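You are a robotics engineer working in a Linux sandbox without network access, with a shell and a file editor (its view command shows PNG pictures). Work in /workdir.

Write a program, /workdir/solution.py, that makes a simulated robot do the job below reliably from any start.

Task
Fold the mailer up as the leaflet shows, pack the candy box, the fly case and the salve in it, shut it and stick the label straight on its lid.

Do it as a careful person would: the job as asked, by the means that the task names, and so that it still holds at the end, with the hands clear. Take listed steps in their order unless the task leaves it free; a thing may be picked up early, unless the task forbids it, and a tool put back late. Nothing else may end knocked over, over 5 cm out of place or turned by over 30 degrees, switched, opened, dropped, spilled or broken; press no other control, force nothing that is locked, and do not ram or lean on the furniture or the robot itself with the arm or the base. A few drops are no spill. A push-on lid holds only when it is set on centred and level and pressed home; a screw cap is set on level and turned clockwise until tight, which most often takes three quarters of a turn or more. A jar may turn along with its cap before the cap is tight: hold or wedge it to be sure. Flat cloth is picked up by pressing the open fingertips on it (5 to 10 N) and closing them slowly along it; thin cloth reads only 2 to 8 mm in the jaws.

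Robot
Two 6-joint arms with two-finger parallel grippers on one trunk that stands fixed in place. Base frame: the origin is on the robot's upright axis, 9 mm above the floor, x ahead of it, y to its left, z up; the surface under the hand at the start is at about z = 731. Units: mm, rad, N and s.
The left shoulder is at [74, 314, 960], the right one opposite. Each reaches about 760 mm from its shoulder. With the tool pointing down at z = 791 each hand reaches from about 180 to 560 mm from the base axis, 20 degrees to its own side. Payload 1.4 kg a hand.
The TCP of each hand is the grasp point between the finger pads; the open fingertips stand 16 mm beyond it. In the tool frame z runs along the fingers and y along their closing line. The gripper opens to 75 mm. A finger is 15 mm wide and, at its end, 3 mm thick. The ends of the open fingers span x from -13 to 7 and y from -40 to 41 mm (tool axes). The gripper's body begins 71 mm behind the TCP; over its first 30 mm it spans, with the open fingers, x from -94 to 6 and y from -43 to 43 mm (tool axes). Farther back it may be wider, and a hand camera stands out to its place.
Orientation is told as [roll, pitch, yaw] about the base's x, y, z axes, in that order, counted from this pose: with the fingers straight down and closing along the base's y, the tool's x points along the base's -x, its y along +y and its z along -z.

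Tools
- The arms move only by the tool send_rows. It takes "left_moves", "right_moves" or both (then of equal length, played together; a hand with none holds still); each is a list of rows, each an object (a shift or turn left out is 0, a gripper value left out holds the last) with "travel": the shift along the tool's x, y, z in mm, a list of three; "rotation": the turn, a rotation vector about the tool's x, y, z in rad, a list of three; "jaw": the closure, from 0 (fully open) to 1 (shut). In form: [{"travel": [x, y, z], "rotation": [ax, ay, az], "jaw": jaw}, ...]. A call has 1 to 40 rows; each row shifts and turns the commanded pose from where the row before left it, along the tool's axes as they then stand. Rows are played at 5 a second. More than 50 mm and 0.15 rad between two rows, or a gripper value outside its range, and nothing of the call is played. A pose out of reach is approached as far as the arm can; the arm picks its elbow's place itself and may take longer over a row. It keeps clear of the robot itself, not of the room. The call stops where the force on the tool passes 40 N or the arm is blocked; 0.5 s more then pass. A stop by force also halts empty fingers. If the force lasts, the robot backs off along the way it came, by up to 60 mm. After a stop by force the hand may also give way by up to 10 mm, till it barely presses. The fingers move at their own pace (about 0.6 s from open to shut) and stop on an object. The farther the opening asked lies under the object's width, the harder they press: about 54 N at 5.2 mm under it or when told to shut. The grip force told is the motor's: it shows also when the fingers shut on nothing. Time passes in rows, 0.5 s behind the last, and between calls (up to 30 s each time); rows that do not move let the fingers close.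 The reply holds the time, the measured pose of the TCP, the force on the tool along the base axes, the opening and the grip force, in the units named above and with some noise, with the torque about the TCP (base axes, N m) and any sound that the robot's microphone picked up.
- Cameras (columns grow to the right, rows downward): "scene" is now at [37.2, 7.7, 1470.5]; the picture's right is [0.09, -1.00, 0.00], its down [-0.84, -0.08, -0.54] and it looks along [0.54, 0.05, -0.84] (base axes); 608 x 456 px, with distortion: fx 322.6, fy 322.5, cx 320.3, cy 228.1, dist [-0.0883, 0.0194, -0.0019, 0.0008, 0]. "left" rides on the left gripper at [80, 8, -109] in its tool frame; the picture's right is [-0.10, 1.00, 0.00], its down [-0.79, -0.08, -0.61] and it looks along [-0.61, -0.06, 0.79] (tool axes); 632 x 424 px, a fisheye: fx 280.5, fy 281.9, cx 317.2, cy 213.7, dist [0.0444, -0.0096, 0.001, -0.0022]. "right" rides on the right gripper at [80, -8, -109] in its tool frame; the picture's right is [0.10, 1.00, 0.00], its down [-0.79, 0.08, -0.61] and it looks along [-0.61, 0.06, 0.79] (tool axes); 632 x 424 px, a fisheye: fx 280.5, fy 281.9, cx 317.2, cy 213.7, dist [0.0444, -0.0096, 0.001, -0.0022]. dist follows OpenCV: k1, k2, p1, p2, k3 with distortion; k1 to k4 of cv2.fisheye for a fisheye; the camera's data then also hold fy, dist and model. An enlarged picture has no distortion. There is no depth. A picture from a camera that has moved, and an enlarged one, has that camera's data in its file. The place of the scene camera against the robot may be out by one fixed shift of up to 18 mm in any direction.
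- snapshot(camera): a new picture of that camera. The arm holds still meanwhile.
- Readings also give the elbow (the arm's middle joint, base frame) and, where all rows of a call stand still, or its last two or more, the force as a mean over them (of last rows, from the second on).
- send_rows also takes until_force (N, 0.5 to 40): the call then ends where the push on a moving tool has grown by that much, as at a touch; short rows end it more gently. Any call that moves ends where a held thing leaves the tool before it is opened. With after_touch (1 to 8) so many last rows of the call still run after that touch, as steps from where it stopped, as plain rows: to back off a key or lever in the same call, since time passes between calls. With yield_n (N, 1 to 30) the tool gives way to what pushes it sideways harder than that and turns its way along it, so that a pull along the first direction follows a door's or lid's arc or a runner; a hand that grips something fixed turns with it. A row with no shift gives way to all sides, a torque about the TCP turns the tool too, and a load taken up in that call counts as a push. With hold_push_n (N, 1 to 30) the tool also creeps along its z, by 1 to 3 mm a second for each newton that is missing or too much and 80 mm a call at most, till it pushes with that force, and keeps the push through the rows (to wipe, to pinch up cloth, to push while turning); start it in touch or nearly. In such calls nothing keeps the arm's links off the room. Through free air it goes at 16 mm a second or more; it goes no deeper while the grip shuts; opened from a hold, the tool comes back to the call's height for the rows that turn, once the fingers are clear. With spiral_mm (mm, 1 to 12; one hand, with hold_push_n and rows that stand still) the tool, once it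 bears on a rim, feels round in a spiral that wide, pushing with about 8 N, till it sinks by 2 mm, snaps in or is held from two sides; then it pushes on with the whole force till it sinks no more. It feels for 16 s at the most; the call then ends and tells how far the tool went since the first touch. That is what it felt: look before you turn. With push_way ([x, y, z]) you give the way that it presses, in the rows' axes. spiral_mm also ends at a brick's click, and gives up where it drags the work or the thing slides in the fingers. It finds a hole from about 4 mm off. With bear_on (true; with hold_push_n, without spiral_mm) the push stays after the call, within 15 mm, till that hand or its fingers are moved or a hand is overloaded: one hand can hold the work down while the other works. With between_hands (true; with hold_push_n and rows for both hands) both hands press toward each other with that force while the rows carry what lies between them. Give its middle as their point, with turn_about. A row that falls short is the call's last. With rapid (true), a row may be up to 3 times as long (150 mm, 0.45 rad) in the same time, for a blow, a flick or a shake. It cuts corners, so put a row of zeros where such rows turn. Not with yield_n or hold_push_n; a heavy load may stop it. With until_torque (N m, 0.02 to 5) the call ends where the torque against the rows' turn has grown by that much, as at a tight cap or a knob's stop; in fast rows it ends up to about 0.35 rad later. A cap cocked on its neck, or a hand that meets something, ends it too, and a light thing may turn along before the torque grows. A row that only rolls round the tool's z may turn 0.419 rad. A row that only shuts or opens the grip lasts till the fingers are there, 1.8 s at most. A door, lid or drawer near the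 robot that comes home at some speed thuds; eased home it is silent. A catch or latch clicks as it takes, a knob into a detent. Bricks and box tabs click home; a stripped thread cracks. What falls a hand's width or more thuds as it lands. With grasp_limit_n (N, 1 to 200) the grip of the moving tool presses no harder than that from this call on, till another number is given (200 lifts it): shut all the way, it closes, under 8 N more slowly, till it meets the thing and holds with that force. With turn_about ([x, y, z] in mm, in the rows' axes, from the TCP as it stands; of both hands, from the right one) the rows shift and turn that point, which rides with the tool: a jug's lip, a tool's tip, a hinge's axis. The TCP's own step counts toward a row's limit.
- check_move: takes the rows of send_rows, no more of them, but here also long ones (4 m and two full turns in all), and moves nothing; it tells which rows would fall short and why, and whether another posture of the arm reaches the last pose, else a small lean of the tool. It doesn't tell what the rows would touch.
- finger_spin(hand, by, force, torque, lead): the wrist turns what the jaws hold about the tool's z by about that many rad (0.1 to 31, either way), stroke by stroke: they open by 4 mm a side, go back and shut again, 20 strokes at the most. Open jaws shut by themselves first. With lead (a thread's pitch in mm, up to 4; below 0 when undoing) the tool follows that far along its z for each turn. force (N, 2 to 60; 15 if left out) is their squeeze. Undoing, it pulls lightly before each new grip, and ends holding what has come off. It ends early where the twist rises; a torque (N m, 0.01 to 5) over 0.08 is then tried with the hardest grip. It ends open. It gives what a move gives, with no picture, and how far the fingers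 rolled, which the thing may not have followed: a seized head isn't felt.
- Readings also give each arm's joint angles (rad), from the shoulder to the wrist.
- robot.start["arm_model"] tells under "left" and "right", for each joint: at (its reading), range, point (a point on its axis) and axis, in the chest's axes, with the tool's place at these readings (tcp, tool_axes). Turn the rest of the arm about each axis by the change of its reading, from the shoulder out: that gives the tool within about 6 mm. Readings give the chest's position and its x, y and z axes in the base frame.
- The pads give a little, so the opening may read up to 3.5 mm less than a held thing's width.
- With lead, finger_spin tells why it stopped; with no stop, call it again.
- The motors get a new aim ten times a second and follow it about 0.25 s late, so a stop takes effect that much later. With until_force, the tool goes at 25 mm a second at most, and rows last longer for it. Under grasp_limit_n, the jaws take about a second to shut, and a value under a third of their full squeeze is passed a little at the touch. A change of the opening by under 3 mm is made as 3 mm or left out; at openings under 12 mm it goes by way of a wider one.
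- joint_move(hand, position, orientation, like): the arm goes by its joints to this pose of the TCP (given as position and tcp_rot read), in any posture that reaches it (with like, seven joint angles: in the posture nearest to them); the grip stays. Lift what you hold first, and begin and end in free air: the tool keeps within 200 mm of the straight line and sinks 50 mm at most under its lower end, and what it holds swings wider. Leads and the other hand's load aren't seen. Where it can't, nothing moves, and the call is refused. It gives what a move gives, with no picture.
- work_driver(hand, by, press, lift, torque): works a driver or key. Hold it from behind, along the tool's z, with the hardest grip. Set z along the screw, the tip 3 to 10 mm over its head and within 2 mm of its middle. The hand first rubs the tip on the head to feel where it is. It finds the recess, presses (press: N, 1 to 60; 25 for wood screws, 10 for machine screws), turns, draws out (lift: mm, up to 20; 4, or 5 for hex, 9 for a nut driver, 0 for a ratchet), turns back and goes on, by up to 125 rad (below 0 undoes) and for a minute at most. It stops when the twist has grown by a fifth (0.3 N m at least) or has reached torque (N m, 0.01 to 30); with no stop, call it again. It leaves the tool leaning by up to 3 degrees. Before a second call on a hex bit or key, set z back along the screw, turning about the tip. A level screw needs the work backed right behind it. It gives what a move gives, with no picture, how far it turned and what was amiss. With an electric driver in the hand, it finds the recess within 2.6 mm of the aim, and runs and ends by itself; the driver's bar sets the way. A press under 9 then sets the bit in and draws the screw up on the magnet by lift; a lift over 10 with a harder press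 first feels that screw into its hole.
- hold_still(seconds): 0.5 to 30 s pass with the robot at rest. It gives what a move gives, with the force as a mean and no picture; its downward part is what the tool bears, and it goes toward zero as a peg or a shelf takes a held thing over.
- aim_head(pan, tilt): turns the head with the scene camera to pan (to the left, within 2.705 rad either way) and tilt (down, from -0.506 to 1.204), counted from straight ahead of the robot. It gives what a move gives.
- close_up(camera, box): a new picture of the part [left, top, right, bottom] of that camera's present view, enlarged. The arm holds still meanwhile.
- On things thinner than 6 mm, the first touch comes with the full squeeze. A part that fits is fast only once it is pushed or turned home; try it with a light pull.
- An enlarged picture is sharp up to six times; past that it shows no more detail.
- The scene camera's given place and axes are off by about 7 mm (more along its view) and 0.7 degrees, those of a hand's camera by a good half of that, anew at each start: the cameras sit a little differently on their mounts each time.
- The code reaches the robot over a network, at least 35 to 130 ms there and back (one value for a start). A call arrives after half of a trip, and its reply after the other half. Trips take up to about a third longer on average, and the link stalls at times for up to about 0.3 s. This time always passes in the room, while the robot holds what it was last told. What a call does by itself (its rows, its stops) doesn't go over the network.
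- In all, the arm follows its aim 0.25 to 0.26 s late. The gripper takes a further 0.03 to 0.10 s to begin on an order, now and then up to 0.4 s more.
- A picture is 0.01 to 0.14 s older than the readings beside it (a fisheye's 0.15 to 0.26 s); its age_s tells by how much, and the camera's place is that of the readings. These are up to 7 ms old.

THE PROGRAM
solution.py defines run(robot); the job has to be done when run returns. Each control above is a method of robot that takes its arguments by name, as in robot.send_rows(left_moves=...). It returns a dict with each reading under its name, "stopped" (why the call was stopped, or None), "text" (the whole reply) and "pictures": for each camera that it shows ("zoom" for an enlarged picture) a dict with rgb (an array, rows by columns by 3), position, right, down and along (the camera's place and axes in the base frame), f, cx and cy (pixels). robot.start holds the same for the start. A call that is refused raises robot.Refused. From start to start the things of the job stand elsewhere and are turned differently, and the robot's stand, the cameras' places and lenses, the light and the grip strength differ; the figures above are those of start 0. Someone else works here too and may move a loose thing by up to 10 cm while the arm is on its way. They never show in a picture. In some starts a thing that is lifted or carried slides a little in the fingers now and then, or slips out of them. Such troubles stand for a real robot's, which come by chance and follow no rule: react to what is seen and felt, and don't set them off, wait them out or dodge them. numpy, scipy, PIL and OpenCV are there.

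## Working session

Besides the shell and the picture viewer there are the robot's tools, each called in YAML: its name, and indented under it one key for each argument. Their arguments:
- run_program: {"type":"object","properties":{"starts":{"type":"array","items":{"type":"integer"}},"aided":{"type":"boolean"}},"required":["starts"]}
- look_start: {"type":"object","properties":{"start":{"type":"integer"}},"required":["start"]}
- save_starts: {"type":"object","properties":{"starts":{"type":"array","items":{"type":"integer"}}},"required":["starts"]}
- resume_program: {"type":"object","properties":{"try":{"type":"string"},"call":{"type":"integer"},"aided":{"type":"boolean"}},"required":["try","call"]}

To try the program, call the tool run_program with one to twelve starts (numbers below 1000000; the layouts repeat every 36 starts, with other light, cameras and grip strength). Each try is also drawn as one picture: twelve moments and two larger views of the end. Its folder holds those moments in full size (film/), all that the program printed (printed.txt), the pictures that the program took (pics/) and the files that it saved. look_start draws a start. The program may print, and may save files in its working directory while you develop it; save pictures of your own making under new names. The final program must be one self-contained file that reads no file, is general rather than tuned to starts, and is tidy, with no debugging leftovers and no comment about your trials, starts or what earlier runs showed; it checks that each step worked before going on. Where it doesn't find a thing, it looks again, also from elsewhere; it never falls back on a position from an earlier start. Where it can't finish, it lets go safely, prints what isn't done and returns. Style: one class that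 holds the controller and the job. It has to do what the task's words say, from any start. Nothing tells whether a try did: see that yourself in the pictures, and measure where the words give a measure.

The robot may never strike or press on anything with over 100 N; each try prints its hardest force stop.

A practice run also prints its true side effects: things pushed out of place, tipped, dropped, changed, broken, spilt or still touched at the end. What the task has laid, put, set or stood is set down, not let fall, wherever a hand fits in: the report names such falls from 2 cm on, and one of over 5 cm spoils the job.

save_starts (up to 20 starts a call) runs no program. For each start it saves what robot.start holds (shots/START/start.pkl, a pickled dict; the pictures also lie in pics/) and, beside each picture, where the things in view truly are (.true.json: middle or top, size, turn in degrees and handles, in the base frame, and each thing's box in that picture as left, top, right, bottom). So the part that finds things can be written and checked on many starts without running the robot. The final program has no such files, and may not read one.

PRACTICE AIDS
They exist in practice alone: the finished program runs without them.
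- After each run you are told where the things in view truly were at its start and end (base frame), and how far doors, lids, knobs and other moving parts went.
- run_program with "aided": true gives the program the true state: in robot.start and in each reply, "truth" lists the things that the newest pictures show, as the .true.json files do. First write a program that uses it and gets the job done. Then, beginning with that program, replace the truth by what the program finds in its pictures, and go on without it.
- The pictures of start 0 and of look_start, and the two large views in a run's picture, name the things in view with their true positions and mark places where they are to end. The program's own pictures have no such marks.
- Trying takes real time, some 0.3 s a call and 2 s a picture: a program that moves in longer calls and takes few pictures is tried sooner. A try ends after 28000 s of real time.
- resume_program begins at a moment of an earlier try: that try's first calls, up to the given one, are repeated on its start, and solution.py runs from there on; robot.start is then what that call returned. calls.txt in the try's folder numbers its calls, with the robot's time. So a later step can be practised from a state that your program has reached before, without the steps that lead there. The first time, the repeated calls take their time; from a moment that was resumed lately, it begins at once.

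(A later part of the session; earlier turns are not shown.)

```bash
cd /workdir && cat c4.py
```

```text
    # Making room

    def drawbacks(self, places, room):
        """How badly each of these frames of the mailer suits work that needs this room."""
        balls = np.array([np.c_[put(T, room[:, :3]), room[:, 3]] for T in places])
        centres = np.array([T[:3, 3] for T in places])
        stretch = np.max([np.linalg.norm((centres - self.arm[h]["point"][0])[:, :2], axis=1) for h in HANDS], 0)
        lacks = [25 - self.clearance(balls), 105 - put(inv(self.table), centres)[:, 0],
                 0.7 * (435 - centres[:, 0]), 0.3 * (stretch - 475), [1.5 * abs(heading(T)) for T in places]]
        return np.linalg.norm(np.maximum(lacks, 0), axis=0)

    def best_place(self, room):
        places = [frame([x, y, self.box[2, 3]], turn(UP, a))
                  for x in range(380, 521, 8) for y in range(-200, 241, 8) for a in (-10, -5, 0, 5)]
        return places[np.argmin(self.drawbacks(places, room))]

    def slide(self, goal):
        """One stroke of two fingertips that takes the flat blank toward a frame."""
        before, start = self.box, put(self.box, MIDDLE)
        shift, angle = put(goal, MIDDLE) - start, np.clip(heading(inv(before) @ goal), -50, 50)
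        self.work = frame(start)

        def spot(h, t, z=1.5):
            return t * shift + turn(UP, (t - 0.5) * angle) @ [0, 95 * SIDE[h], z]

        def poses(places):
            return {h: [self.pose(h, spot(h, t, z) * [1, SIDE[h], 1], (50, 25, 12)) for t, z in places] for h in HANDS}
        self.move(poses([(0, 120), (0, 8)]), 200, dict.fromkeys(HANDS, 0))
        self.move(poses([(0, 1.5)]), 20, push=dict.fromkeys(HANDS, -4 * UP))
        times = np.r_[0.01, np.linspace(0, 1, 7)[1:]]
        self.move(poses([(t, 1.5) for t in times]), 60,
                  push={h: [3 * unit(spot(h, t + 0.01) - spot(h, t)) - 4 * UP for t in times] for h in HANDS})
        self.move(poses([(1, 4), (1, 60)]), 150)
        self.box = frame(shift) @ about(start, UP, angle) @ before

    def place_blank(self):
        """Turn the blank where there is room for that, and slide it to where both hands can work on it."""
        goal = self.best_place(ROOM_FLAT)
        route, start = [goal], put(self.box, MIDDLE)
        if abs(heading(inv(self.box) @ goal)) > 40:
            spots = start + np.mgrid[-120:121:10, -120:121:10, :1].reshape(3, -1).T
            gaps = self.clearance(np.c_[spots, np.full(len(spots), 230)][:, None], plate=False)
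            lacks = [15 - gaps, 150 - put(inv(self.table), spots)[:, 0], 350 - spots[:, 0], 0.1 * np.linalg.norm(spots - start, axis=1)]
            spot = spots[np.linalg.norm(np.maximum(lacks, 0), axis=0).argmin()]
            route = [frame(spot, T[:3, :3]) @ inv(frame(MIDDLE)) for T in (self.box, goal)] + route
        middles = [T @ frame(MIDDLE) for T in [self.box] + route]
        swept = np.vstack([put(between(A, B, t), RIM[::4] - MIDDLE) for A, B in zip(middles, middles[1:]) for t in steps(0, 1, 0.05)])
        for name in GOODS:
            for _ in range(3):
                thing = self.find(name)
                if np.abs(put(inv(thing), swept)[:, :2] / (np.array(PATCHES[name][0]) / 2 + 15)).max(1).min() > 1:
                    break
                self.attempt({}, self.drag, name, thing, swept)
        for stop in route:
            for _ in range(6):
                if np.linalg.norm(put(stop, RIM) - put(self.box, RIM), axis=1).max() > 18:
                    self.attempt({}, self.slide, stop)
        if self.drawbacks([self.box], ROOM_FLAT)[0] > self.drawbacks([goal], ROOM_FLAT)[0] + 30:
            raise RuntimeError("the blank does not slide to its place")

    def shift(self, goal):
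        """Take the mailer by its finished left side and slide it to a frame."""
        tilt = (0, 0, 30)
        self.come("left", [(-30, 110, 130), (-10, 90, 75), (-5, 90, 40)], tilt, jaw=40)
        self.go("left", (-5, 90, 40), tilt, jaw=0, rest=3)
        self.box = self.work = goal
        self.go("left", (-5, 90, 40), tilt, speed=60)
        self.go("left", (-5, 90, 40), tilt, jaw=35, rest=2)

    def place_box(self, room):
        goal = self.best_place(room)
        for _ in range(2):
            if np.subtract(*self.drawbacks([self.box, goal], room)) > 10:
                self.attempt({}, self.shift, goal)

    def drag(self, name, thing, taken):
        """Drag a thing with a fingertip to the nearest handy spot that is clear of the other things and of these points."""
        start, others = thing[:3, 3], [self.find(other)[:3, 3] for other in GOODS if other != name and other not in self.packed]
        spots = start + np.mgrid[-240:241:12, -240:241:12, :1].reshape(3, -1).T
        spots = spots[np.linalg.norm(spots - start, axis=1) > 25]
        on_table, from_leaflet = put(inv(self.table), spots), put(inv(self.leaflet), spots)
        reach = np.linalg.norm((spots - self.arm["left"]["point"][0])[:, :2], axis=1)
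        lacks = [70 - on_table[:, 0], from_leaflet[:, 0] + 90, from_leaflet[:, 1] - 340, 0.5 * (310 - spots[:, 0]),
                 0.5 * (reach - 430), 80 - cKDTree(taken).query(spots)[0], 0.1 * np.linalg.norm(spots - start, axis=1)]
        lacks += [0.5 * (gap - np.linalg.norm(start + t * (spots - start) - other, axis=1))
                  for other in others for t, gap in ((0.35, 70), (0.7, 70), (1, 105))]
        shift = spots[np.linalg.norm(np.maximum(lacks, 0), axis=0).argmin()] - start
        self.work = frame([*start[:2], self.box[2, 3] + 15.5])
        tilts = [(yaw, inward, ahead) for yaw in (0, 50, 100, 140) for inward in (0, -20, 20) for ahead in (0, -20, 20, 35)]
        tilt = max(tilts, key=lambda t: min(30, *(self.room("left", self.pose("left", p, t)) for p in (0 * UP, shift))) - np.abs(t).sum() / 50)
        self.come("left", [110 * UP, 8 * UP], tilt)
        self.go("left", 0 * UP, tilt, speed=20, push=-3.5 * UP)
        self.go("left", [0.02 * shift, shift], tilt, speed=60, push=2 * unit(shift) - 3.5 * UP)
        self.go("left", [shift + 4 * UP, shift + 60 * UP], tilt)

    # Packing

    def grip_on(self, name, thing):
        """The left hand's best grip across a thing that lies on the table, or None if there is no room for one."""
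        foot = frame([*thing[:2, 3], self.box[2, 3] - 1.5], thing[:3, :3])
        grips = [foot @ frame(axes=turn(UP, a)) @ GRIP for a in range(0, 360, 30 if name == "salve" else 180)]
        grips.sort(key=lambda G: abs(heading(G @ frame(axes=DOWN)) + 40))
        return next((G for G in grips if min(self.room("left", frame(z * UP) @ G) for z in (0, 80)) > 12), None)

    def pack(self, name, thing):
        """Pick a thing up, after a last look from close by, and set it down in the mailer."""
        width, place = GOODS[name]
        for _ in range(3):
            self.move({"left": frame(80 * UP) @ self.grip_on(name, thing)}, 200, {"left": 75}, rest=1)
            before, thing = thing, self.patch_near(self.hand_view("left"), name, thing[:3, 3], 160)
            if thing is None or self.grip_on(name, thing) is None:
                return
            self.note('hand sees', name, (thing - before)[:2, 3], round(heading(thing) - heading(before)))
            if np.linalg.norm((thing - before)[:3, 3]) < 15:
                break
        grip = self.grip_on(name, frame(thing[:3, 3], (before if name == "salve" else thing)[:3, :3]))
        self.move({"left": frame(25 * UP) @ grip}, 120, {"left": width + 24})
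        self.settle("left")
        self.move({"left": grip}, 50)
        self.move({}, jaw={"left": 0}, rest=4, grasp_limit_n=12)
        rest = self.box @ frame(place + 0.13 * width * UP, turn(UP, -90) @ turn([1, 0, 0], 15)) @ GRIP

        def above(*offsets):
            return [frame(self.box[:3, :3] @ offset) @ rest for offset in offsets]
        for path in ([frame(45 * UP) @ grip], above((-35, 165 - place[1], 85 - place[2]), (-22, 0, 80 - place[2]), (-4, 0, 20))):
            if abs(self.opening("left") - width) > 8:
                self.move({"left": self.goal["left"] if self.opening("left") < 8 else grip}, 100)
                return self.move({}, jaw={"left": 75}, rest=3, grasp_limit_n=200)
            self.move({"left": path}, 150)
        self.settle("left")
        self.move({"left": rest}, 40, push={"left": -UP})
        self.move({}, jaw={"left": width + 12}, rest=3, grasp_limit_n=200)
        self.move({"left": above((-18, 0, 70), (-50, 60, 120))}, 150)

    def pack_all(self):
        for name, (_, place) in GOODS.items():
            for _ in range(6):
                thing = self.find(name)
                if self.grip_on(name, thing) is None:
                    self.attempt({}, self.drag, name, thing, put(self.box, RIM[RIM_PANEL == 0] * 2))
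                    continue
                self.attempt({}, self.pack, name, thing)
                seen = self.patch_near(self.look(self.box[:3, 3], 90), name, self.box[:3, 3], 100, place[2] + 1.5, 20)
                if seen is not None and np.all(np.abs(put(inv(self.box), seen[:3, 3])[:2]) < (30, 60)):
                    self.packed.append(name)
                    break
            else:
                raise RuntimeError(f"the {name} does not get into the mailer")

    # Shutting

    def clamp(self, hand):
        """Hold the mailer down by a side."""
        self.come(hand, [(-40, 150, 120), (-30, 92, 75), (-18, 90, 43)], CLAMP_TILT, jaw=40)
        self.go(hand, (-18, 90, 43), CLAMP_TILT, jaw=0, rest=3)
        self.go(hand, (-18, 90, 43), CLAMP_TILT, push=-14 * UP)

    def unclamp(self, hand):
        self.go(hand, (-18, 90, 43), CLAMP_TILT)
        self.go(hand, (-18, 90, 43), CLAMP_TILT, jaw=30, rest=2)
        self.go(hand, [(-30, 92, 75), (-45, 170, 130)], [CLAMP_TILT, (0, 0, 30)])

    def fold_wing(self, hand):
        def arc(e):
            c, s = np.cos(np.radians(e)), np.sin(np.radians(e))
            return np.array([55 - 35 * s + 5 * c, 82.2 + 35 * c + 8 * s, 108])

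        def tilt(e):
            return 90, 50, np.interp(e, [0, 60], [5, 20])
        self.clamp(OTHER[hand])
        self.come(hand, [(20, 180, 150), (78, 160, 140), (75, 117, 108)], tilt(0))
        self.bend(hand, arc, [0, 20, 40, 60], tilt, 1, 5)
        self.bend(hand, arc, steps(60, 158, 24), tilt, 1.5, 4)
        self.wait(6)
        self.go(hand, [(15, 55, 110), (-6, 80, 112), (-10, 150, 150)], tilt(150))
        self.unclamp(OTHER[hand])

    def fold_tuck(self):
        """Start the tuck flap's crease in a pinch, then push it on with the upper finger."""
        tilt = (90, 50, 0)

        def swung(t, point, tip=CORNER):
            return self.box @ about([56, 0, 158], [0, -1, 0], t) @ inv(self.box) @ self.pose("right", point, tilt, tip)

        def pushed(t, jaw):
            touch = put(swung(t, (57.5, 35, 196)), CORNER)
            return frame(touch, swung(64, UP)[:3, :3]) @ frame([-7, jaw / 2, -TIP])
        self.clamp("left")
        self.come("right", [(0, 130, 230), (56, 75, 236), (56, 35, 196)], tilt, CORNER, 50)
        self.move({}, jaw={"right": 0}, rest=3)
        self.move({"right": [swung(t, (56, 35, 196)) for t in steps(0, 64)]}, 100, rest=5)
        for t, jaw, force in ((75, 16, 6), (90, 28, 7), (104, 38, 7)):
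            self.move({"right": pushed(t, jaw)}, 70, {"right": jaw}, {"right": turn([0, -1, 0], t + 3) @ [-force, 0, 0]})
        self.wait(2)
        self.move({"right": [pushed(t, 38) for t in (80, 55)]}, 100)
        self.move({"right": self.goal["right"] @ frame(-45 * UP)}, 100)
        self.unclamp("left")

    def crease_lid(self):
        """Bear down on the lid's top fold with the fingers' edge, which starts the lid's own crease."""
        def fold(a):
            return put(about([52, 0, 58], [0, -1, 0], a), (54, 5, 159))

        def tilt(a):
            return 0, 5, np.interp(a, [0, 30], [52, 56])
        edge = (7, 0, -2)
        self.come("right", [fold(0) + (-20, 30, 70), fold(0) + (8, 0, 25)], tilt(0), edge)
        for a, push in ((0, (0, 0, -3)), (9, (-1.7, 0, -6)), (20, (-1, 0, -5)), (32, (-0.4, 0, -4.2)), (41, (0, 0, -3.6))):
            self.go("right", fold(a), tilt(a), edge, 40, push)
        self.go("right", [fold(25), fold(10) + 10 * UP, (50, 90, 200)], [tilt(30), tilt(0), (30, 25, 25)], edge)

    def shut_lid(self):
        """One fingertip on the lid and one on the tuck flap steer the flap in; the right hand backs the mailer."""
        back = (90, 52, 0)

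        def fork(a, t, push, backing=0.0, up=0.0, speed=70):
            lid = about([52, 0, 58], [0, -1, 0], a)
            near = put(lid @ about([52, 0, 157.5], [0, -1, 0], t), (54, 12, 197.5))
            ahead, _, rise = (put(lid, (54, 12, 138)) - near) * (1, 1, 2**0.5)
            jaw = np.hypot(ahead, rise)
            pose = self.pose("left", near + up * UP, (90 + np.degrees(np.arctan2(rise, ahead)), 45, 0), (7, -jaw / 2, TIP))
            self.move({"left": pose}, speed, {"left": jaw}, {"left": push, "right": (-backing, 0, 0)})
            return near[0] - self.tip("left", (7, -jaw / 2, TIP))[0]
        lid, tuck = self.folds["lid"] + self.folds["back"] - 90, self.folds["tuck"]
        self.come("right", [(20, 170, 150), (70, 130, 130), (72, 110, 70)], back)
        self.go("left", (-40, 110, 220), (60, 35, 10), speed=220)
        fork(lid, tuck, 0 * UP, up=25, speed=120)
        self.settle("left")
        for a, t, push in ((lid + 3, tuck, (0, 0, -0.5)), (36, 68, (0, 0, -1.5)), (47, 75, (1, 0, -2))):
            fork(max(a, lid), max(t, tuck), push)
        self.go("right", (68, -8, 42), back)
        self.go("right", (60, -8, 42), back, speed=30)
        force = 1.8
        for a, t in ((50, 87), (50, 98), (51, 108), (54, 112), (66, 110)):
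            lag = fork(a, t, (force, 0, -2), max(0, force - 1.2)) + max(self.tip("right")[0] - 62, 0)
            force = np.clip(force + 0.8 * lag / sum(self.give(h, (1, 0, 0)) for h in HANDS), 0, 5)
        far = (7, 22, TIP)
        self.move({"left": self.pose("left", (-20, -10, 78), (105, 45, 0), far), "right": self.pose("right", (75, 30, 60), back)},
                  60, {"left": 44}, {"left": -4 * UP})
        self.go("right", [(65, 50, 110), (30, 190, 140)], back)
        self.go("left", (-28, 0, 60), (85, 35, 0), far, 40, -8 * UP)
        self.wait(10 if self.tip("left", far)[2] < 68 else 0.5)
        self.go("left", [(-28, 0, 68), (-30, 30, 100), (-30, 200, 140)], (85, 35, 0), far)

    def shut(self):
        for hand in HANDS:
            self.achieve(hand + " wing", 82, {hand + " wing": 93}, self.fold_wing, hand)
        self.achieve("tuck", 52, {"tuck": 65}, self.fold_tuck)
        self.locked.update(["left wing", "right wing"])
        self.achieve("lid", 10, {"lid": 18}, self.crease_lid)
        self.achieve("lid", 84, {"lid": 90, "tuck": 90}, self.shut_lid)

    # The label

    def label_grip(self, hand, swing, label, forth=0.0, up=0.0, ahead=55):
        """The pinch on the near end of a label that lies in this frame, the fingers swung inward from along it."""
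        s = SIDE[hand]
        spot = (-22 - abs(swing) / 18, s * swing / 6, 0)
        return (label @ frame(spot, turn(UP, -s * swing)) @ frame([forth, 0, up], lean(-s * 90, 0, ahead)) @ frame(-TIP * UP))

    def stick_label(self):
        """Peel the label off its feeder, lay it on the lid from its far end on, and let go once it is pinned."""
        target = self.box @ frame((0, -20, 60))

        def ease(choice):
            poses = [self.label_grip(*choice, label, *where) for label, where in
                     ((self.feeder, (-35, 8)), (self.feeder, (0, 6)), (self.feeder, (20, 85)), (target, (12, 60)), (target, (-40, 6, 68)))]
            return min(25, *(self.room(choice[0], pose) for pose in poses)) - abs(choice[1]) / 8 - 3 * (choice[0] == "left")
        hand, swing = max(((h, a) for h in HANDS for a in range(-30, 91, 15)), key=ease)
        self.note('label by', hand, swing, ease((hand, swing)))
        other, s = OTHER[hand], SIDE[hand]

        def grip(label, *where):
            return self.label_grip(hand, swing, label, *where)
        self.move({hand: grip(self.feeder, -40, 80)}, 200, {hand: 30})
        self.move({hand: grip(self.feeder, -33, 7)}, 120)
        self.settle(hand)
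        self.move({hand: grip(self.feeder, 0, 6)}, 50)
        self.settle(hand)
        self.move({}, jaw={hand: 0}, rest=3)
        self.move({hand: [grip(self.feeder @ frame(peel)) for peel in ((4, 0, 22), (17, 0, 45), (22, 0, 85))]}, 30)
        if self.opening(hand) < 0.15:
            self.note('no label?')
        corners = [(37.5, y, 0) for y in (-30, 30)]
        length = put(inv(grip(np.eye(4), 0, 0, 90)), corners)[:, 2].max() - TIP + 4

        def sloping(slope, ahead, more=0.0):
            return grip(target, length * (1 - np.cos(np.radians(slope))) - 4, length * np.sin(np.radians(slope)) + more, ahead)
        self.move({hand: sloping(35, 55, 45)}, 120)
        self.work = target
        self.go(other, (10, 80, 50), (90, 55, 5), speed=200, jaw=0)
        self.move({hand: sloping(35, 55, 8)}, 50)
        self.settle(hand)
        self.move({hand: [sloping(*way) for way in ((35, 55), (25, 60), (14, 65), (5, 68))]}, 30)
        self.dab(other, 15, 0)
        lower = frame([0, 10 * s, 0])
        self.move({hand: grip(target, -4, 5, 68) @ lower}, 30, {hand: 20}, rest=2)
        self.move({hand: [grip(target, -24, 4, 68) @ lower, grip(target, -42, 6, 65) @ lower]}, 20)
        self.move({hand: grip(target, -40, 60, 45)}, 120)
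        self.go(other, [(15, 0, 8), (5, 60, 60)], DAB_TILT, CORNER)

    def dab(self, hand, x, y):
        self.go(hand, [(x, y + 5, 22), (x, y, 8)], DAB_TILT, CORNER, jaw=0)
        self.go(hand, (x, y, -2), DAB_TILT, CORNER, 30, -6 * UP, rest=3)

    def smooth_label(self, label):
        self.work = frame(label[:3, 3], self.box[:3, :3])
        self.go("left", (0, 60, 70), DAB_TILT, CORNER, 220)
        for x, y in ((0, 0), (-27, 0), (-28, 20), (0, 21), (28, 20), (28, -20), (0, -21), (-28, -20)):
            self.dab("left", x, y)
            self.go("left", (x, y, 12), DAB_TILT, CORNER, 60)

    def label_on_lid(self):
        top = put(self.box, 60 * UP)
        return self.patch_near(self.look(top, 90), "label", top, 130, -13.5)

    def label(self):
        for _ in range(3):
            self.feeder = self.find("label")
            self.attempt({}, self.stick_label)
            label = self.label_on_lid()
            if label is not None:
                break
        else:
            raise RuntimeError("the label does not get onto the lid")
        self.attempt({}, self.smooth_label, label)

    # The whole job

    def prepare(self):
        self.find_blank()
        self.table = find_table(self.scene, put(self.box, MIDDLE))
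        self.leaflet = find_leaflet(self.scene, self.table)
        for hand in HANDS:
            if not any(self.calibrate(hand) for _ in range(3)):
                raise RuntimeError(f"the {hand} hand's camera does not make out the blank")
        self.feeder = self.find("label")
        self.place_blank()

    def fold_up(self):
        self.fold_walls()
        self.fold_side("left")
        self.place_box(ROOM_RIGHT)
        self.fold_side("right")
        self.place_box(ROOM_LAST)
```

```bash
cd /workdir && cat vis.py track.py things.py off.py all.py; cat old/dev.py old/mk.py; cat last.sh
```

```text
HALF_OUTLINE = [(-98.5, 0), (-100.5, 6.5), (-104.5, 10), (-109, 11.3), (-109, 90), (-107, 92), (-105.5, 113),
                (-91.5, 136.5), (-58.5, 136.5), (-55, 133), (-52.5, 135), (-52.5, 151.3), (-48.5, 152), (-45, 213.5),
                (45, 213.5), (48.5, 152), (52.5, 151.3), (52.5, 135), (55, 133), (58.5, 136.5), (91.5, 136.5),
                (105.5, 113), (107, 92), (111.5, 82.2), (116, 94.5), (124, 106), (133, 115), (146, 125), (156, 130),
                (185.5, 130), (202, 82.2), (209.1, 82.2), (209.5, 76.7), (241, 76.7), (248.5, 75.2), (255, 71),
                (259.3, 64.5), (260.8, 56.7)]
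OUTLINE = np.array(HALF_OUTLINE + [(x, -y) for x, y in HALF_OUTLINE[:0:-1]], float)


def along_edges(polygon, spacing=5.0):
    """Points on the longer edges of a clockwise polygon, with their outward normals."""
    points, normals = [], []
    for a, b in zip(polygon, np.roll(polygon, -1, 0)):
        length = np.linalg.norm(b - a)
        n = int((length - 2) / spacing)
        for t in (np.arange(n) + 1) / (n + 1):
            points.append([*(a + t * (b - a)), 0])
            normals.append([(a[1] - b[1]) / length, (b[0] - a[0]) / length, 0])
    return np.array(points), np.array(normals)


def greenness(pic):
    if "green" not in pic:
        rgb = cv2.GaussianBlur(pic["rgb"].astype(np.float32), (0, 0), 0.7)
        pic["green"] = (rgb[..., 1] - rgb[..., 0]) / (rgb[..., 1] + rgb[..., 0] + 20)
    return pic["green"]


def find_edges(pic, T, points, normals, reach):
    """Where green gives way to wood near the projected points: pixels, normals, which were found."""
    P = put(T, points)
    p = project(pic, P)
    t = unit(project(pic, put(T, points + np.cross(normals, [0, 0, 1]))) - p + 1e-9)
    n = np.c_[t[:, 1], -t[:, 0]]
    n *= np.sign(np.sum(n * (project(pic, put(T, points + normals)) - p), 1))[:, None]
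    s = np.arange(-reach - 3, reach + 3.1, 0.5)
    g = sample(greenness(pic), p[:, None] + s[:, None] * n[:, None])
    inside, outside = g[:, :-12], g[:, 12:]
    score = (g[:, 4:-8] - g[:, 8:-4]) * (inside > 0.06) * (outside < -0.025)
    k = np.argmax(score * (1 - 0.3 * np.abs(s[6:-6]) / reach), 1)
    i = np.arange(len(p))
    window = g[i[:, None], k[:, None] + np.arange(13)]
    share = (window - window[:, -1:]) / np.maximum(window[:, :1] - window[:, -1:], 1e-3)
    offset = s[k] + 0.5 * (np.clip(share, 0, 1).sum(1) - 0.5)
    return p + offset[:, None] * n, n, (score[i, k] > 0.05) & (unit(P)[:, 2] > 0.45)


def fit_outline(pic, T, reaches=(25, 15, 8, 4, 3)):
    """The flat blank's frame in the camera's, from a guess T; also how many edge points agree."""
    points, normals = along_edges(OUTLINE)
    points[:, 2] = np.where(np.sum((inv(T)[:3, 3] - points) * normals, 1) > 0, 0.0, 1.5)
    x = np.zeros(6)
    for reach in reaches:
        q, n, ok = find_edges(pic, small(x) @ T, points, normals, reach)

        def miss(x):
            d = np.sum((project(pic, put(small(x) @ T, points[ok])) - q[ok]) * n[ok], 1)
            return np.r_[d, x[:3] / 15, x[3:] / 0.08]
        fit = least_squares(miss, x, loss="cauchy", f_scale=reach / 4, x_scale=[1, 1, 1, .005, .005, .005])
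        x = fit.x
    return small(x) @ T, int(np.sum(np.abs(fit.fun[:-6]) < 1)), int(ok.sum())


def match_outline(pic, T, yaws, span):
    """A rough frame of the flat blank in the plane z = 0 of the frame T, as the camera has it."""
    cell = 5.0
    ticks = np.arange(-span - 300, span + 301, cell)
    x, y = np.meshgrid(ticks, ticks)
    P = put(T, np.dstack([x, y, 0 * x]))
    g = sample(greenness(pic), project(pic, P)) * (unit(P)[..., 2] > 0.5)
    seen = (g > 0.08).astype(np.float32) - (g < -0.04)
    best = (-np.inf, None)
    for yaw in yaws:
        R = turn([0, 0, 1], yaw)
        shape = np.zeros((121, 121), np.float32)
        cv2.fillPoly(shape, [np.round(OUTLINE @ R[:2, :2].T / cell + 60).astype(np.int32)], 1)
        shape = 2 * shape - cv2.dilate(shape, np.ones((13, 13)))
        _, score, _, (i, j) = cv2.minMaxLoc(cv2.matchTemplate(seen, shape, cv2.TM_CCORR))
        if score > best[0]:
            best = (score, frame([i * cell - span, j * cell - span, 0], R))
    return T @ best[1]


def find_fingertips(pics, guesses):
    """The pixels of the two open fingertips: the top ends of what looks alike in all of a hand's pictures."""
    greens = np.array([greenness(pic) for pic in pics])
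    tint = greens.std(0) + np.abs(greens - np.median(greens[:, 360:400, 280:360], (1, 2), keepdims=True)).mean(0)
    du, dv = np.meshgrid(np.arange(-30, 30, 0.25), np.arange(-25, 45, 0.25))
    tips = []
    for u, v in project(pics[0], guesses):
        patch = sample(tint, np.dstack([u + du, v + dv]))
        dark = patch < (np.percentile(patch[-60:], 15) + np.median(patch[:100, 80:160])) / 2
        _, labels, stats, _ = cv2.connectedComponentsWithStats(dark.astype(np.uint8))
        finger = labels == 1 + np.argmax(stats[1:, 4])
        top = dv[finger].min()
        tips.append([u + du[finger & (dv < top + 2.5)].mean(), v + top])
    return np.array(tips)
NAMES = list(PANELS)
PARENTS = [NAMES.index(p[0]) if p[0] else -1 for p in PANELS.values()]
TWISTS = [(p[1](p[2], 90) - p[1](p[2], -90)) / 2 if p[0] else (about([0, 0, 0], [0, 0, 1], 90) - about([0, 0, 0], [0, 0, 1], -90)) / 2
          for p in PANELS.values()]


def chart_blank():
    """A map of the panels in mm cells, and points on their outlines: place, outward normal, panel, panel beyond."""
    chart, rims = np.full((600, 600), -1, np.int8), []
    for k, panel in enumerate(PANELS.values()):
        cv2.fillPoly(chart, [np.round(np.add(panel[3], 299.5)).astype(np.int32)], k)
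    for k, panel in enumerate(PANELS.values()):
        for point, normal in zip(*along_edges(np.array(panel[3], float), 6)):
            beyond = chart[tuple((point + 2 * normal + 300).astype(int)[1::-1])]
            joined = beyond >= 0 and (PARENTS[beyond] == k or PARENTS[k] == beyond)
            rims.append((point, normal, k, beyond if joined else -1))
    return chart, *map(np.array, zip(*rims))


CHART, RIM, RIM_NORMAL, RIM_PANEL, RIM_BEYOND = chart_blank()
CARRIES = np.eye(len(NAMES), dtype=bool)
for k, parent in reversed(list(enumerate(PARENTS))[1:]):
    CARRIES[parent] |= CARRIES[k]


def shape_frames(shapes):
    """The panels' frames for rows of (heading, the folds in the order of NAMES, x, y)."""
    angles = np.radians(shapes)[:, :, None, None]
    frames = np.empty((len(shapes), len(NAMES), 4, 4))
    for k, (parent, K) in enumerate(zip(PARENTS, TWISTS)):
        frames[:, k] = np.eye(4) + np.sin(angles[:, k]) * K + (1 - np.cos(angles[:, k])) * (K @ K)
        if k:
            frames[:, k] = frames[:, parent] @ frames[:, k]
        else:
            frames[:, 0, :2, 3] = shapes[:, -2:]
    return frames


def rim_pixels(pic, T, shapes, which, hide=True):
    """Where the camera sees these rim points of each shape: pixels, outward normals, and which are in sight."""
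    F = (T @ shape_frames(shapes)).astype(np.float32)
    eyes = -np.einsum("nkji,nkj->nki", F[..., :3, :3], F[..., :3, 3])
    faces = np.sign(eyes[..., 2])
    panel, beyond = RIM_PANEL[which], RIM_BEYOND[which]
    own, face = F[:, panel, :3], faces[:, panel, None]
    P = np.einsum("npij,pj->npi", own[..., :3], RIM[which]) + own[..., 3]
    out = face * np.cross(unit(P), np.einsum("npij,pj->npi", own[..., :3], np.cross([0, 0, 1], RIM_NORMAL[which])))
    P = (P + 1.5 * np.where(beyond[:, None] < 0, face * own[..., 2], unit(out))).astype(np.float32)
    seen = np.linalg.norm(out, axis=2) * np.where(beyond < 0, 1, 0.5 * (faces[:, beyond] != faces[:, panel]))
    for k in range(len(NAMES) * hide):
        ray = P @ F[:, k, :3, :3]
        share = -eyes[:, k, None, 2] / (ray[..., 2] + 1e-6)
        cell = np.clip(eyes[:, k, None, :2] + share[..., None] * ray[..., :2] + 300, 0, 599).astype(int)
        seen *= (CHART[cell[..., 1], cell[..., 0]] != k) | (share > 0.999) | (panel == k) | (beyond == k)
    return project(pic, P), unit(out[..., :2]), seen


def edge_maps(pic):
    """For 16 outward directions, how much each pixel looks like the end of a green face."""
    def slopes(image):
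        image = cv2.GaussianBlur(image, (0, 0), 0.9)
        return cv2.cartToPolar(*[cv2.Sobel(image, -1, *d) / 8 for d in ((1, 0), (0, 1))])
    green = np.clip((greenness(pic) + 0.03) / 0.17, 0, 1)
    fall, rise = slopes(green)
    shade, lighter = slopes(np.log(pic["rgb"][..., 1] + np.float32(15)))
    shade = 0.6 * cv2.erode(green, np.ones((3, 3))) * shade**2 / (shade**2 + 0.04**2)
    return np.array([3 * fall * np.maximum(-np.cos(rise - way), 0)**6 + shade * np.cos(lighter - way)**6
                     for way in np.arange(16, dtype=np.float32) * np.float32(np.pi / 8)])


def look_up(maps, pixels, normals):
    ways = np.round(np.arctan2(normals[..., 1], normals[..., 0]) * 8 / np.pi).astype(int) % 16
    u, v = np.moveaxis(np.clip(pixels + 0.5, 0, [maps.shape[2] - 1, maps.shape[1] - 1]).astype(int), -1, 0)
    return maps[ways, v, u]


def fit_shape(pic, T, guess, spreads, shift=40, swing=12):
    """The mailer's shape that suits the picture best, each fold within its spread of the guess."""
    scale = pic["f"] / T[2, 3]
    sharp = edge_maps(pic)
    width = 1 + 2 * round(1.5 * scale)
    bare = cv2.erode((greenness(pic) < -0.05).astype(np.float32), np.ones((2 * width + 1, 2 * width + 1)))
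    soft = np.array([cv2.blur(cv2.dilate(m, np.ones((width, width))) - 0.2 - 0.5 * bare, (width, width)) for m in sharp])
    soft[:, [0, -1]] = soft[:, :, [0, -1]] = 0
    everything = np.ones(len(RIM), bool)
    shape = guess.copy()

    def place(which, shift, swing):
        shapes = np.tile(shape, (2 * (swing // 2) + 1, 1))
        shapes[:, 0] += np.linspace(-swing, swing, len(shapes))
        moves = np.mgrid[-shift:shift + 1:2.5, -shift:shift + 1:2.5].reshape(2, -1).T
        best = []
        for turned in shapes:
            three = np.tile(turned, (3, 1))
            three[1:, -2:] += np.eye(2)
            p, n, seen = rim_pixels(pic, T, three, which)
            shown = seen[0] > 0
            scores = look_up(soft, p[0, shown] + np.tensordot(moves, (p[1:] - p[0])[:, shown], 1), n[0, shown]) @ seen[0, shown]
            turned[-2:] += moves[scores.argmax()]
            best.append(scores.max())
        return shapes[np.argmax(best)]

    def swivel(k, which):
        reach = np.ptp(RIM[which], axis=0)[int(PANELS[NAMES[k]][1] is alongside)] + 20
        angles = np.arange(max(guess[k] - spreads[k], -25), min(guess[k] + spreads[k], 165), 170 / reach)
        shapes = np.tile(shape, (len(angles) + 1, 1))
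        shapes[1:, k] = angles
        p, n, seen = rim_pixels(pic, T, shapes, which)
        return shapes[np.argmax((look_up(soft, p, n) * seen).sum(1) - 2 * np.abs(shapes[:, k] - guess[k]) / spreads[k])]

    def refine(which, reach):
        p, n, seen = (a[0] for a in rim_pixels(pic, T, shape[None], everything))
        offsets = np.arange(-reach * scale, reach * scale + 0.1, 0.5)
        profile = cv2.blur(look_up(sharp, p[:, None] + offsets[:, None] * n[:, None], n[:, None]), (3, 1))
        peak = np.argmax(profile * (1 - 0.4 * (offsets / offsets[0])**2), 1)
        weight = np.minimum(profile[np.arange(len(p)), peak], 0.7)
        found = (seen > 0) & (weight > 0.2)
        target = p[found] + offsets[peak[found], None] * n[found]
        moved = rim_pixels(pic, T, np.vstack([shape, shape + 0.05 * np.eye(len(shape))]), found, hide=False)[0]
        miss = np.sum((moved - target) * n[found], 2) / scale
        J = np.clip((miss[1:] - miss[0]) / 0.05, -6, 6)
        w = (seen * weight)[found] / (1 + (3 * miss[0] / reach)**2)
        prior = np.r_[0, (3 / spreads[1:])**2, 0, 0]
        step = np.linalg.solve(J * w @ J.T + np.diag(prior + 0.02), prior * (guess - shape) - J * w @ miss[0])
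        return shape + step, np.bincount(RIM_PANEL, seen * found, len(NAMES)), np.bincount(RIM_PANEL, seen, len(NAMES))

    unsure = spreads > 30
    known = ~CARRIES[unsure].any(0)
    shape = place(known[RIM_PANEL], shift, swing)
    for k in np.flatnonzero(spreads > 5)[0:]:
        unsure[k] = False
        known = ~CARRIES[unsure].any(0)
        shape = swivel(k, (CARRIES[k] & known)[RIM_PANEL])
    shape = refine(everything, 4)[0]
    shape = place(everything, 10, 2)
    for k in np.flatnonzero(spreads > 5):
        shape = swivel(k, CARRIES[k][RIM_PANEL])
    for reach in (4, 3, 2, 2):
        shape, found, seen = refine(everything, reach)
    return shape, found, seen
# For each thing: the length and width of its patch, the height at which the patch's middle is seen,
# what sets its log colour apart, and the range in which the border to its surroundings may lie.
PATCHES = {
    "candy box": ((82, 52), 8, lambda r, g, b: r - np.maximum(g, b), (0.2, 1.1)),
    "fly case": ((96, 40), 8, lambda r, g, b: np.minimum(r, g) - b, (0.3, 1.4)),
    "salve": ((46, 44), 15, lambda r, g, b: b - np.maximum(r, g), (-0.2, 0.4)),
    "label": ((75, 60), 73.5, lambda r, g, b: np.minimum(r, b), (4.3, 5.5)),
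}


def top_view(pic, plane, halves, cell):
    """The picture laid on the plane z = 0 of a frame: log colours, and each cell's place in the world."""
    x, y = np.meshgrid(*[np.arange(-half, half + cell / 2, cell) for half in halves])
    places = put(plane, np.dstack([x, y, 0 * x]))
    return np.log(sample(pic["rgb"], project(pic, put(pic["T"], places))) + np.float32(8)), places


def disc(size):
    return cv2.getStructuringElement(cv2.MORPH_ELLIPSE, (1 + 2 * round(size / 2),) * 2)


def find_patch(pic, name, plane, halves, slack=14):
    """The frame on the plane (x along the length) of the patch that has this thing's size at the most borders."""
    cell = max(max(halves) / 330, 0.5)
    size, _, tint, borders = PATCHES[name]
    view, places = top_view(pic, plane, halves, cell)
    view, hits = tint(*np.moveaxis(view, -1, 0)), []
    for border in np.linspace(*borders, 16):
        mask = cv2.morphologyEx((view > border).astype(np.uint8), cv2.MORPH_CLOSE, disc(3 / cell))
        for contour in cv2.findContours(mask, cv2.RETR_LIST, cv2.CHAIN_APPROX_SIMPLE)[0]:
            if cv2.contourArea(contour) * cell**2 < np.prod(size):
                cv2.drawContours(mask, [contour], 0, 1, -1)
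        mask = cv2.morphologyEx(mask, cv2.MORPH_OPEN, disc(20 / cell))
        for contour in cv2.findContours(mask, cv2.RETR_LIST, cv2.CHAIN_APPROX_SIMPLE)[0]:
            centre, sides, angle = cv2.minAreaRect(places[contour[:, 0, 1], contour[:, 0, 0], :2].astype(np.float32))
            full = cv2.contourArea(contour) * cell**2 > 0.72 * np.prod(sides)
            if full and np.linalg.norm(np.sort(sides)[::-1] + cell - size) < slack:
                hits.append([*centre, (angle + 90 * (sides[0] > sides[1])) % 180 - 90])
    groups = [[other for other in hits if np.linalg.norm(np.subtract(other, hit)[:2]) < 10] for hit in hits[::-1]]
    group = max(groups, key=len, default=[])
    pic['dbg']=len(group)
    if len(group) < 2:
        return None
    x, y, angle = group[len(group) // 2]
    return frame([x, y, plane[2, 3]], turn([0, 0, 1], angle))


def find_table(pic, near):
    """A frame on the table's front edge (x into the table), which lies before the point near."""
    best = (-np.inf, None)
    for angle in range(-20, 21):
        plane = frame(near, turn([0, 0, 1], angle)) @ frame([-220, 0, 0])
        red = top_view(pic, plane, (160, 400), 4)[0][..., 0]
        rise = np.clip(red[:, 4:] - red[:, :-4], -0.5, 0.5).mean(0)
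        if rise.max() > best[0]:
            best = (rise.max(), plane @ frame([4 * (rise.argmax() - 38), 0, 0]))
    return best[1]


def find_leaflet(pic, table):
    """A frame at the right front corner of the white leaflet, which stands at the table's back."""
    wood = np.median(top_view(pic, table @ frame([150, 0, 0]), (140, 450), 8)[0], (0, 1))
    corner = np.full((56, 26), -1, np.float32)
    corner[6:, 6:] = 0.2
    corner[6:9, 6:] = corner[6:, 6:9] = 1
    best = (-np.inf, None)
    for angle in range(-12, 13, 3):
        plane = table @ frame([360, 250, 0], turn([0, 0, 1], angle))
        view, places = top_view(pic, plane, (180, 300), 4)
        r, g, b = np.moveaxis(view - wood, -1, 0)
        paper = np.clip((b - r) / 0.35, 0, 1) * np.clip((r + 0.3) / 0.25, 0, 1)
        _, score, _, (column, row) = cv2.minMaxLoc(cv2.matchTemplate(paper, corner, cv2.TM_CCORR))
        if score > best[0]:
            best = (score, frame(places[row + 6, column + 6], plane[:3, :3]))
    return best[1]
import os,pickle,glob,sys,itertools,time
FILES='base card vis track things c1 c2 c3 c4'.split()
def source(): return ''.join(open(f+'.py').read()+('' if f[0]=='c' and f!='card' else '\n\n') for f in FILES)
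exec(compile(source(),'SRC','exec'))
np.set_printoptions(precision=1,suppress=True,linewidth=200)
from scipy.spatial import cKDTree
LONG={'F':'front','B':'back','lid':'lid','tuck':'tuck',**{a+k:b+' '+v for a,b in (('L','left'),('R','right')) for k,v in dict(fe='front ear',be='back ear',w='wing',o='outer',t='top',i='inner').items()}}
SH={v:k for k,v in LONG.items()}
LAY=pickle.load(open('lay.pkl','rb'))
START=pickle.load(open('shots/0/start.pkl','rb'))
class Rb:
    start=START; Refused=KeyError
    def __getattr__(s,k): return lambda **kw: START
class Dry(Packer):
    "records per step: worst reach miss, arm-arm gap, obstacle gap, balls in box frame"
    def __init__(s,x=440,y=0,a=0,lay=None,z=741):
        Packer.__init__(s,Rb()); s.log={}; s.lay=lay; s.begin('init'); s.move(PARK); s.adrift=False
        if lay is not None:
            l=LAY[lay]; t=l['T']['label']; s.leaflet=l['leaf']; s.table=l['E']; s.feeder=frame(t['centre'],turn(UP,t['yaw']+90)); z=l['box'][2,3]
        s.box=s.work=frame([x,y,z],turn(UP,a)); s.log={}
    def begin(s,n): s.cur=s.log.setdefault(n,dict(miss=0,gap=99,obs=99,balls=[],rows=0))
    def note(s,*a):
        if a[0]=='label by': s.lab='%s%d:%.0f'%(a[1][0],*a[2:])
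    def find(s,n):
        t=LAY[s.lay]['T'][n]; return s.__dict__.setdefault('moved',{}).get(n,frame(t['centre'],turn(UP,t['yaw']+90*(n=='label'))))
    def drag(s,n,thing,taken):
        Packer.drag(s,n,thing,taken); s.moved[n]=frame(put(s.goal['left'],END)-68*UP,thing[:3,:3])
    def look(s,*a): return None
    def hand_view(s,h): return 1
    def patch_near(s,pic,n,p,*a): return s.find(n) if pic else frame(p)
    def pack(s,n,t): s.w=GOODS[n][0]; Packer.pack(s,n,t)
    def opening(s,h): return s.__dict__.get('w',1)
    def place_box(s,room): Packer.place_box(s,room); s.where(room)
    def where(s,room): print('(%.0f,%.0f,%.0f|%.0f)'%(*s.box[:2,3],heading(s.box),s.drawbacks([s.box],room)[0]),end='')
    def aim(s,h): return (s.q[h],s.goal[h],s.push[h])
    def play(s,plan,jaw,rest=0,**k):
        c=s.cur; n=len(next(iter(plan.values()))); c['rows']+=n+3+rest
        B={h:arm_balls(s.arm[h],s.q[h]) for h in HANDS}
        f=sys._getframe()
        while f.f_code.co_name in('play','move','go','come','sweep','bend','press','hold'): f=f.f_back
        for i in range(n-1,-1,-2):
            for h in plan:
                q,g,p=plan[h][i]; B[h]=b=arm_balls(s.arm[h],q); D=inv(g)@true_tool(s.arm[h],q,p)
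                m=np.hypot(np.linalg.norm(D[:3,3]),57*np.linalg.norm(rotvec(D))); o=s.clearance(b)
                if m>c['miss']: c['miss']=m; c['miss@']=(h[0],f.f_lineno)
                if o<c['obs']: c['obs']=o; c['obs@']=(h[0],f.f_lineno)
                c['balls'].append(np.c_[put(inv(s.box),b[:,:3]),b[:,3]])
            g=ball_gap(*B.values())
            if g<c['gap']: c['gap']=g; c['gap@']=f.f_lineno
    def bend(s,hand,place,angles,tilt,*a,**k): s.sweep(hand,place,angles,tilt); s.cur['rows']+=3*len(angles)
    def settle(s,*a): pass
    def tool(s,h): return s.goal[h]
    def attempt(s,e,step,*a):
        s.begin(step.__name__+''.join(str(x)[0] for x in a if not isinstance(x,np.ndarray))); Packer.attempt(s,e,step,*a); s.clicks=1
    def survey(s,e): s.folds.update(e)
    def wait(s,t): s.cur['rows']+=5*t
    def report(s,miss=3,gap=5,obs=5): return ' '.join(n+':'+','.join('%s%.0f'%(k[0],c[k]) for k,bad in (('miss',c['miss']>miss),('gap',c['gap']<gap),('obs',c['obs']<obs)) if bad) for n,c in s.log.items() if c['miss']>miss or c['gap']<gap or c['obs']<obs)
exec(open('off.py').read())
for s in map(int,sys.argv[1:]):
    j=Dry(lay=s); j.box=LAY[s]['box']; print(s,end=' ')
    try:
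        j.place_blank(); j.where(ROOM_FLAT); j.fold_up(); j.pack_all(); j.shut(); j.label()
    except RuntimeError as e: print(e,end=' ')
    print('',*[n for n in j.log if 'drag' in n],j.__dict__.get('lab'),j.report(5,5,5),'%.0fs'%sum(c['rows']/5 for c in j.log.values()))
import pickle, time, base64, traceback
from PIL import Image
np.set_printoptions(precision=1,suppress=True,linewidth=200)
SHORT={'mailer front wall':'F','mailer back wall':'B','mailer lid':'lid','mailer tuck flap':'tuck'}
for _a,_b in (('left','L'),('right','R')):
    SHORT.update({f'mailer {_a} front ear':_b+'fe',f'mailer {_a} back ear':_b+'be',f'mailer {_a} outer wall':_b+'o',f'mailer {_a} wall top':_b+'t',f'mailer {_a} inner wall':_b+'i',f'mailer {_a} lid wing':_b+'w'})
class Count:
    def __init__(s,robot,n): s.r=robot; s.n=n; s.start=robot.start; s.Refused=robot.Refused
    def __getattr__(s,k):
        def f(**kw):
            s.n+=1; return getattr(s.r,k)(**kw)
        return f
class Dev(Top):
    def save(s,name):
        d={k:v for k,v in s.__dict__.items() if k not in('robot','last')}
        d['scene']={k:v for k,v in s.scene.items() if k not in('green',)}; d['scene']['rgb']=np.zeros((456,608,0),np.uint8); d['n']=s.robot.n
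        pickle.dump(d,open(name+'.state','wb')); print('SAVED',name,'call',s.robot.n)
    def see(s,tag,r=190,at=(30,0,30),**f):
        pic=s.look(put(s.box,at),r); Image.fromarray(pic['rgb']).save('v_%03d_%s.png'%(s.robot.n,tag))
        s.truth={t['name']:t for t in s.last.get('truth',[])}; m=s.truth.get('mailer',{})
        old=s.__dict__.setdefault('told',{}); new={v:s.truth[k]['now'] for k,v in SHORT.items() if k in s.truth and abs(s.truth[k]['now']-old.get(v,0))>1.5}
        if m: new.update({k:v for k,v in zip(('x','y','z','yaw','tilt'),(*m['centre'],m['yaw']+90,m['tilt'])) if abs(v-old.get(k,0))>1.5})
        old.update(new); print('[%s] %.0f'%(tag,s.state['clock']),' '.join('%s=%.0f'%kv for kv in new.items()))
        return pic
    def S(s,h,t,**f): s.rep(h); s.see(t,100,(0,80*SIDE[h],40),**f)
    def V(s,h,t,**f): s.rep(h); s.see(t,130,(20,40*SIDE[h],100),**f)
    def best(s,*a,**k): pass
    def cam(s,h,tag):
        Image.fromarray(s.robot.snapshot(camera=h)['pictures'][h]['rgb']).save('v_%03d_%s.png'%(s.robot.n,tag))
    def rep(s,h,tag='',off=(0,0,16)):
        m=np.array([1,SIDE[h],1]); f=lambda v:','.join('%.0f'%x for x in v*m); t=put(inv(s.box)@s.tool(h),off)
        print(tag,h[0].upper(),f(t),'err',f(t-put(inv(s.box)@s.goal[h],off)),'F',f(np.array(s.state[h+'_wrist_force'])),'w',s.state[h+'_gripper_width'],'g%.0f'%s.state[h+'_grip_force'],end=' ')
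def run(robot):
    if STATE:
        j=Dev.__new__(Dev); j.__dict__.update(pickle.loads(base64.b64decode(STATE))); j.robot=Count(robot,j.n)
    else: j=Dev(Count(robot,0))
    try: exp(j)
    except Exception as e: print(repr(e),[(f.name,f.lineno) for f in traceback.extract_tb(e.__traceback__)][1:]); j.see('err')
    print(' '*3000)
def retrue(s):
    s.see('true'); m=s.truth['mailer']
    T=frame([*m['centre'][:2],0],turn([0,0,1],m['yaw']+90))
    if not hasattr(s,'W'): s.W=s.box@inv(T)
    s.box=s.W@T
Dev.retrue=retrue
def need(s,name,lo,hi=999):
    for k,v in SHORT.items():
        if v==name and k in s.truth and not lo<=s.truth[k]['now']<=hi: raise Trouble(name+' bad')
Dev.need=need
import sys,base64,glob,pickle,os
# mk.py exp.py [statefile]
st=''
if len(sys.argv)>2:
    f=sys.argv[2]
    if not os.path.exists(f): f=sorted(glob.glob(f'runs/*{"_start"+sys.argv[3] if len(sys.argv)>3 else ""}/{f}.state'))[-1]
    b=open(f,'rb').read(); st=base64.b64encode(b).decode(); print('resume',f,'call',pickle.loads(b)['n'])
parts=[open(f).read() for f in ('base.py','card.py','vis.py','ctl.py')]
parts.append(open('job.py').read()+'\nTop=Job\n' if os.path.exists('job.py') else 'Top=Ctl\n')
open('solution.py','w').write('\n\n'.join(parts)+f'\nSTATE={st!r}\n'+open('dev.py').read()+open(sys.argv[1]).read())
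#!/bin/bash
# last.sh [cols] [width]: print newest run's output, montage of v_ pictures into a.png
d=$(ls -d runs/* | tail -1); echo $d; grep -v '^ *$' $d/printed.txt | cut -c1-260
ls $d/v_*.png >/dev/null 2>&1 && python3 mont.py ${1:-3} ${2:-480} $d/v_*.png
```

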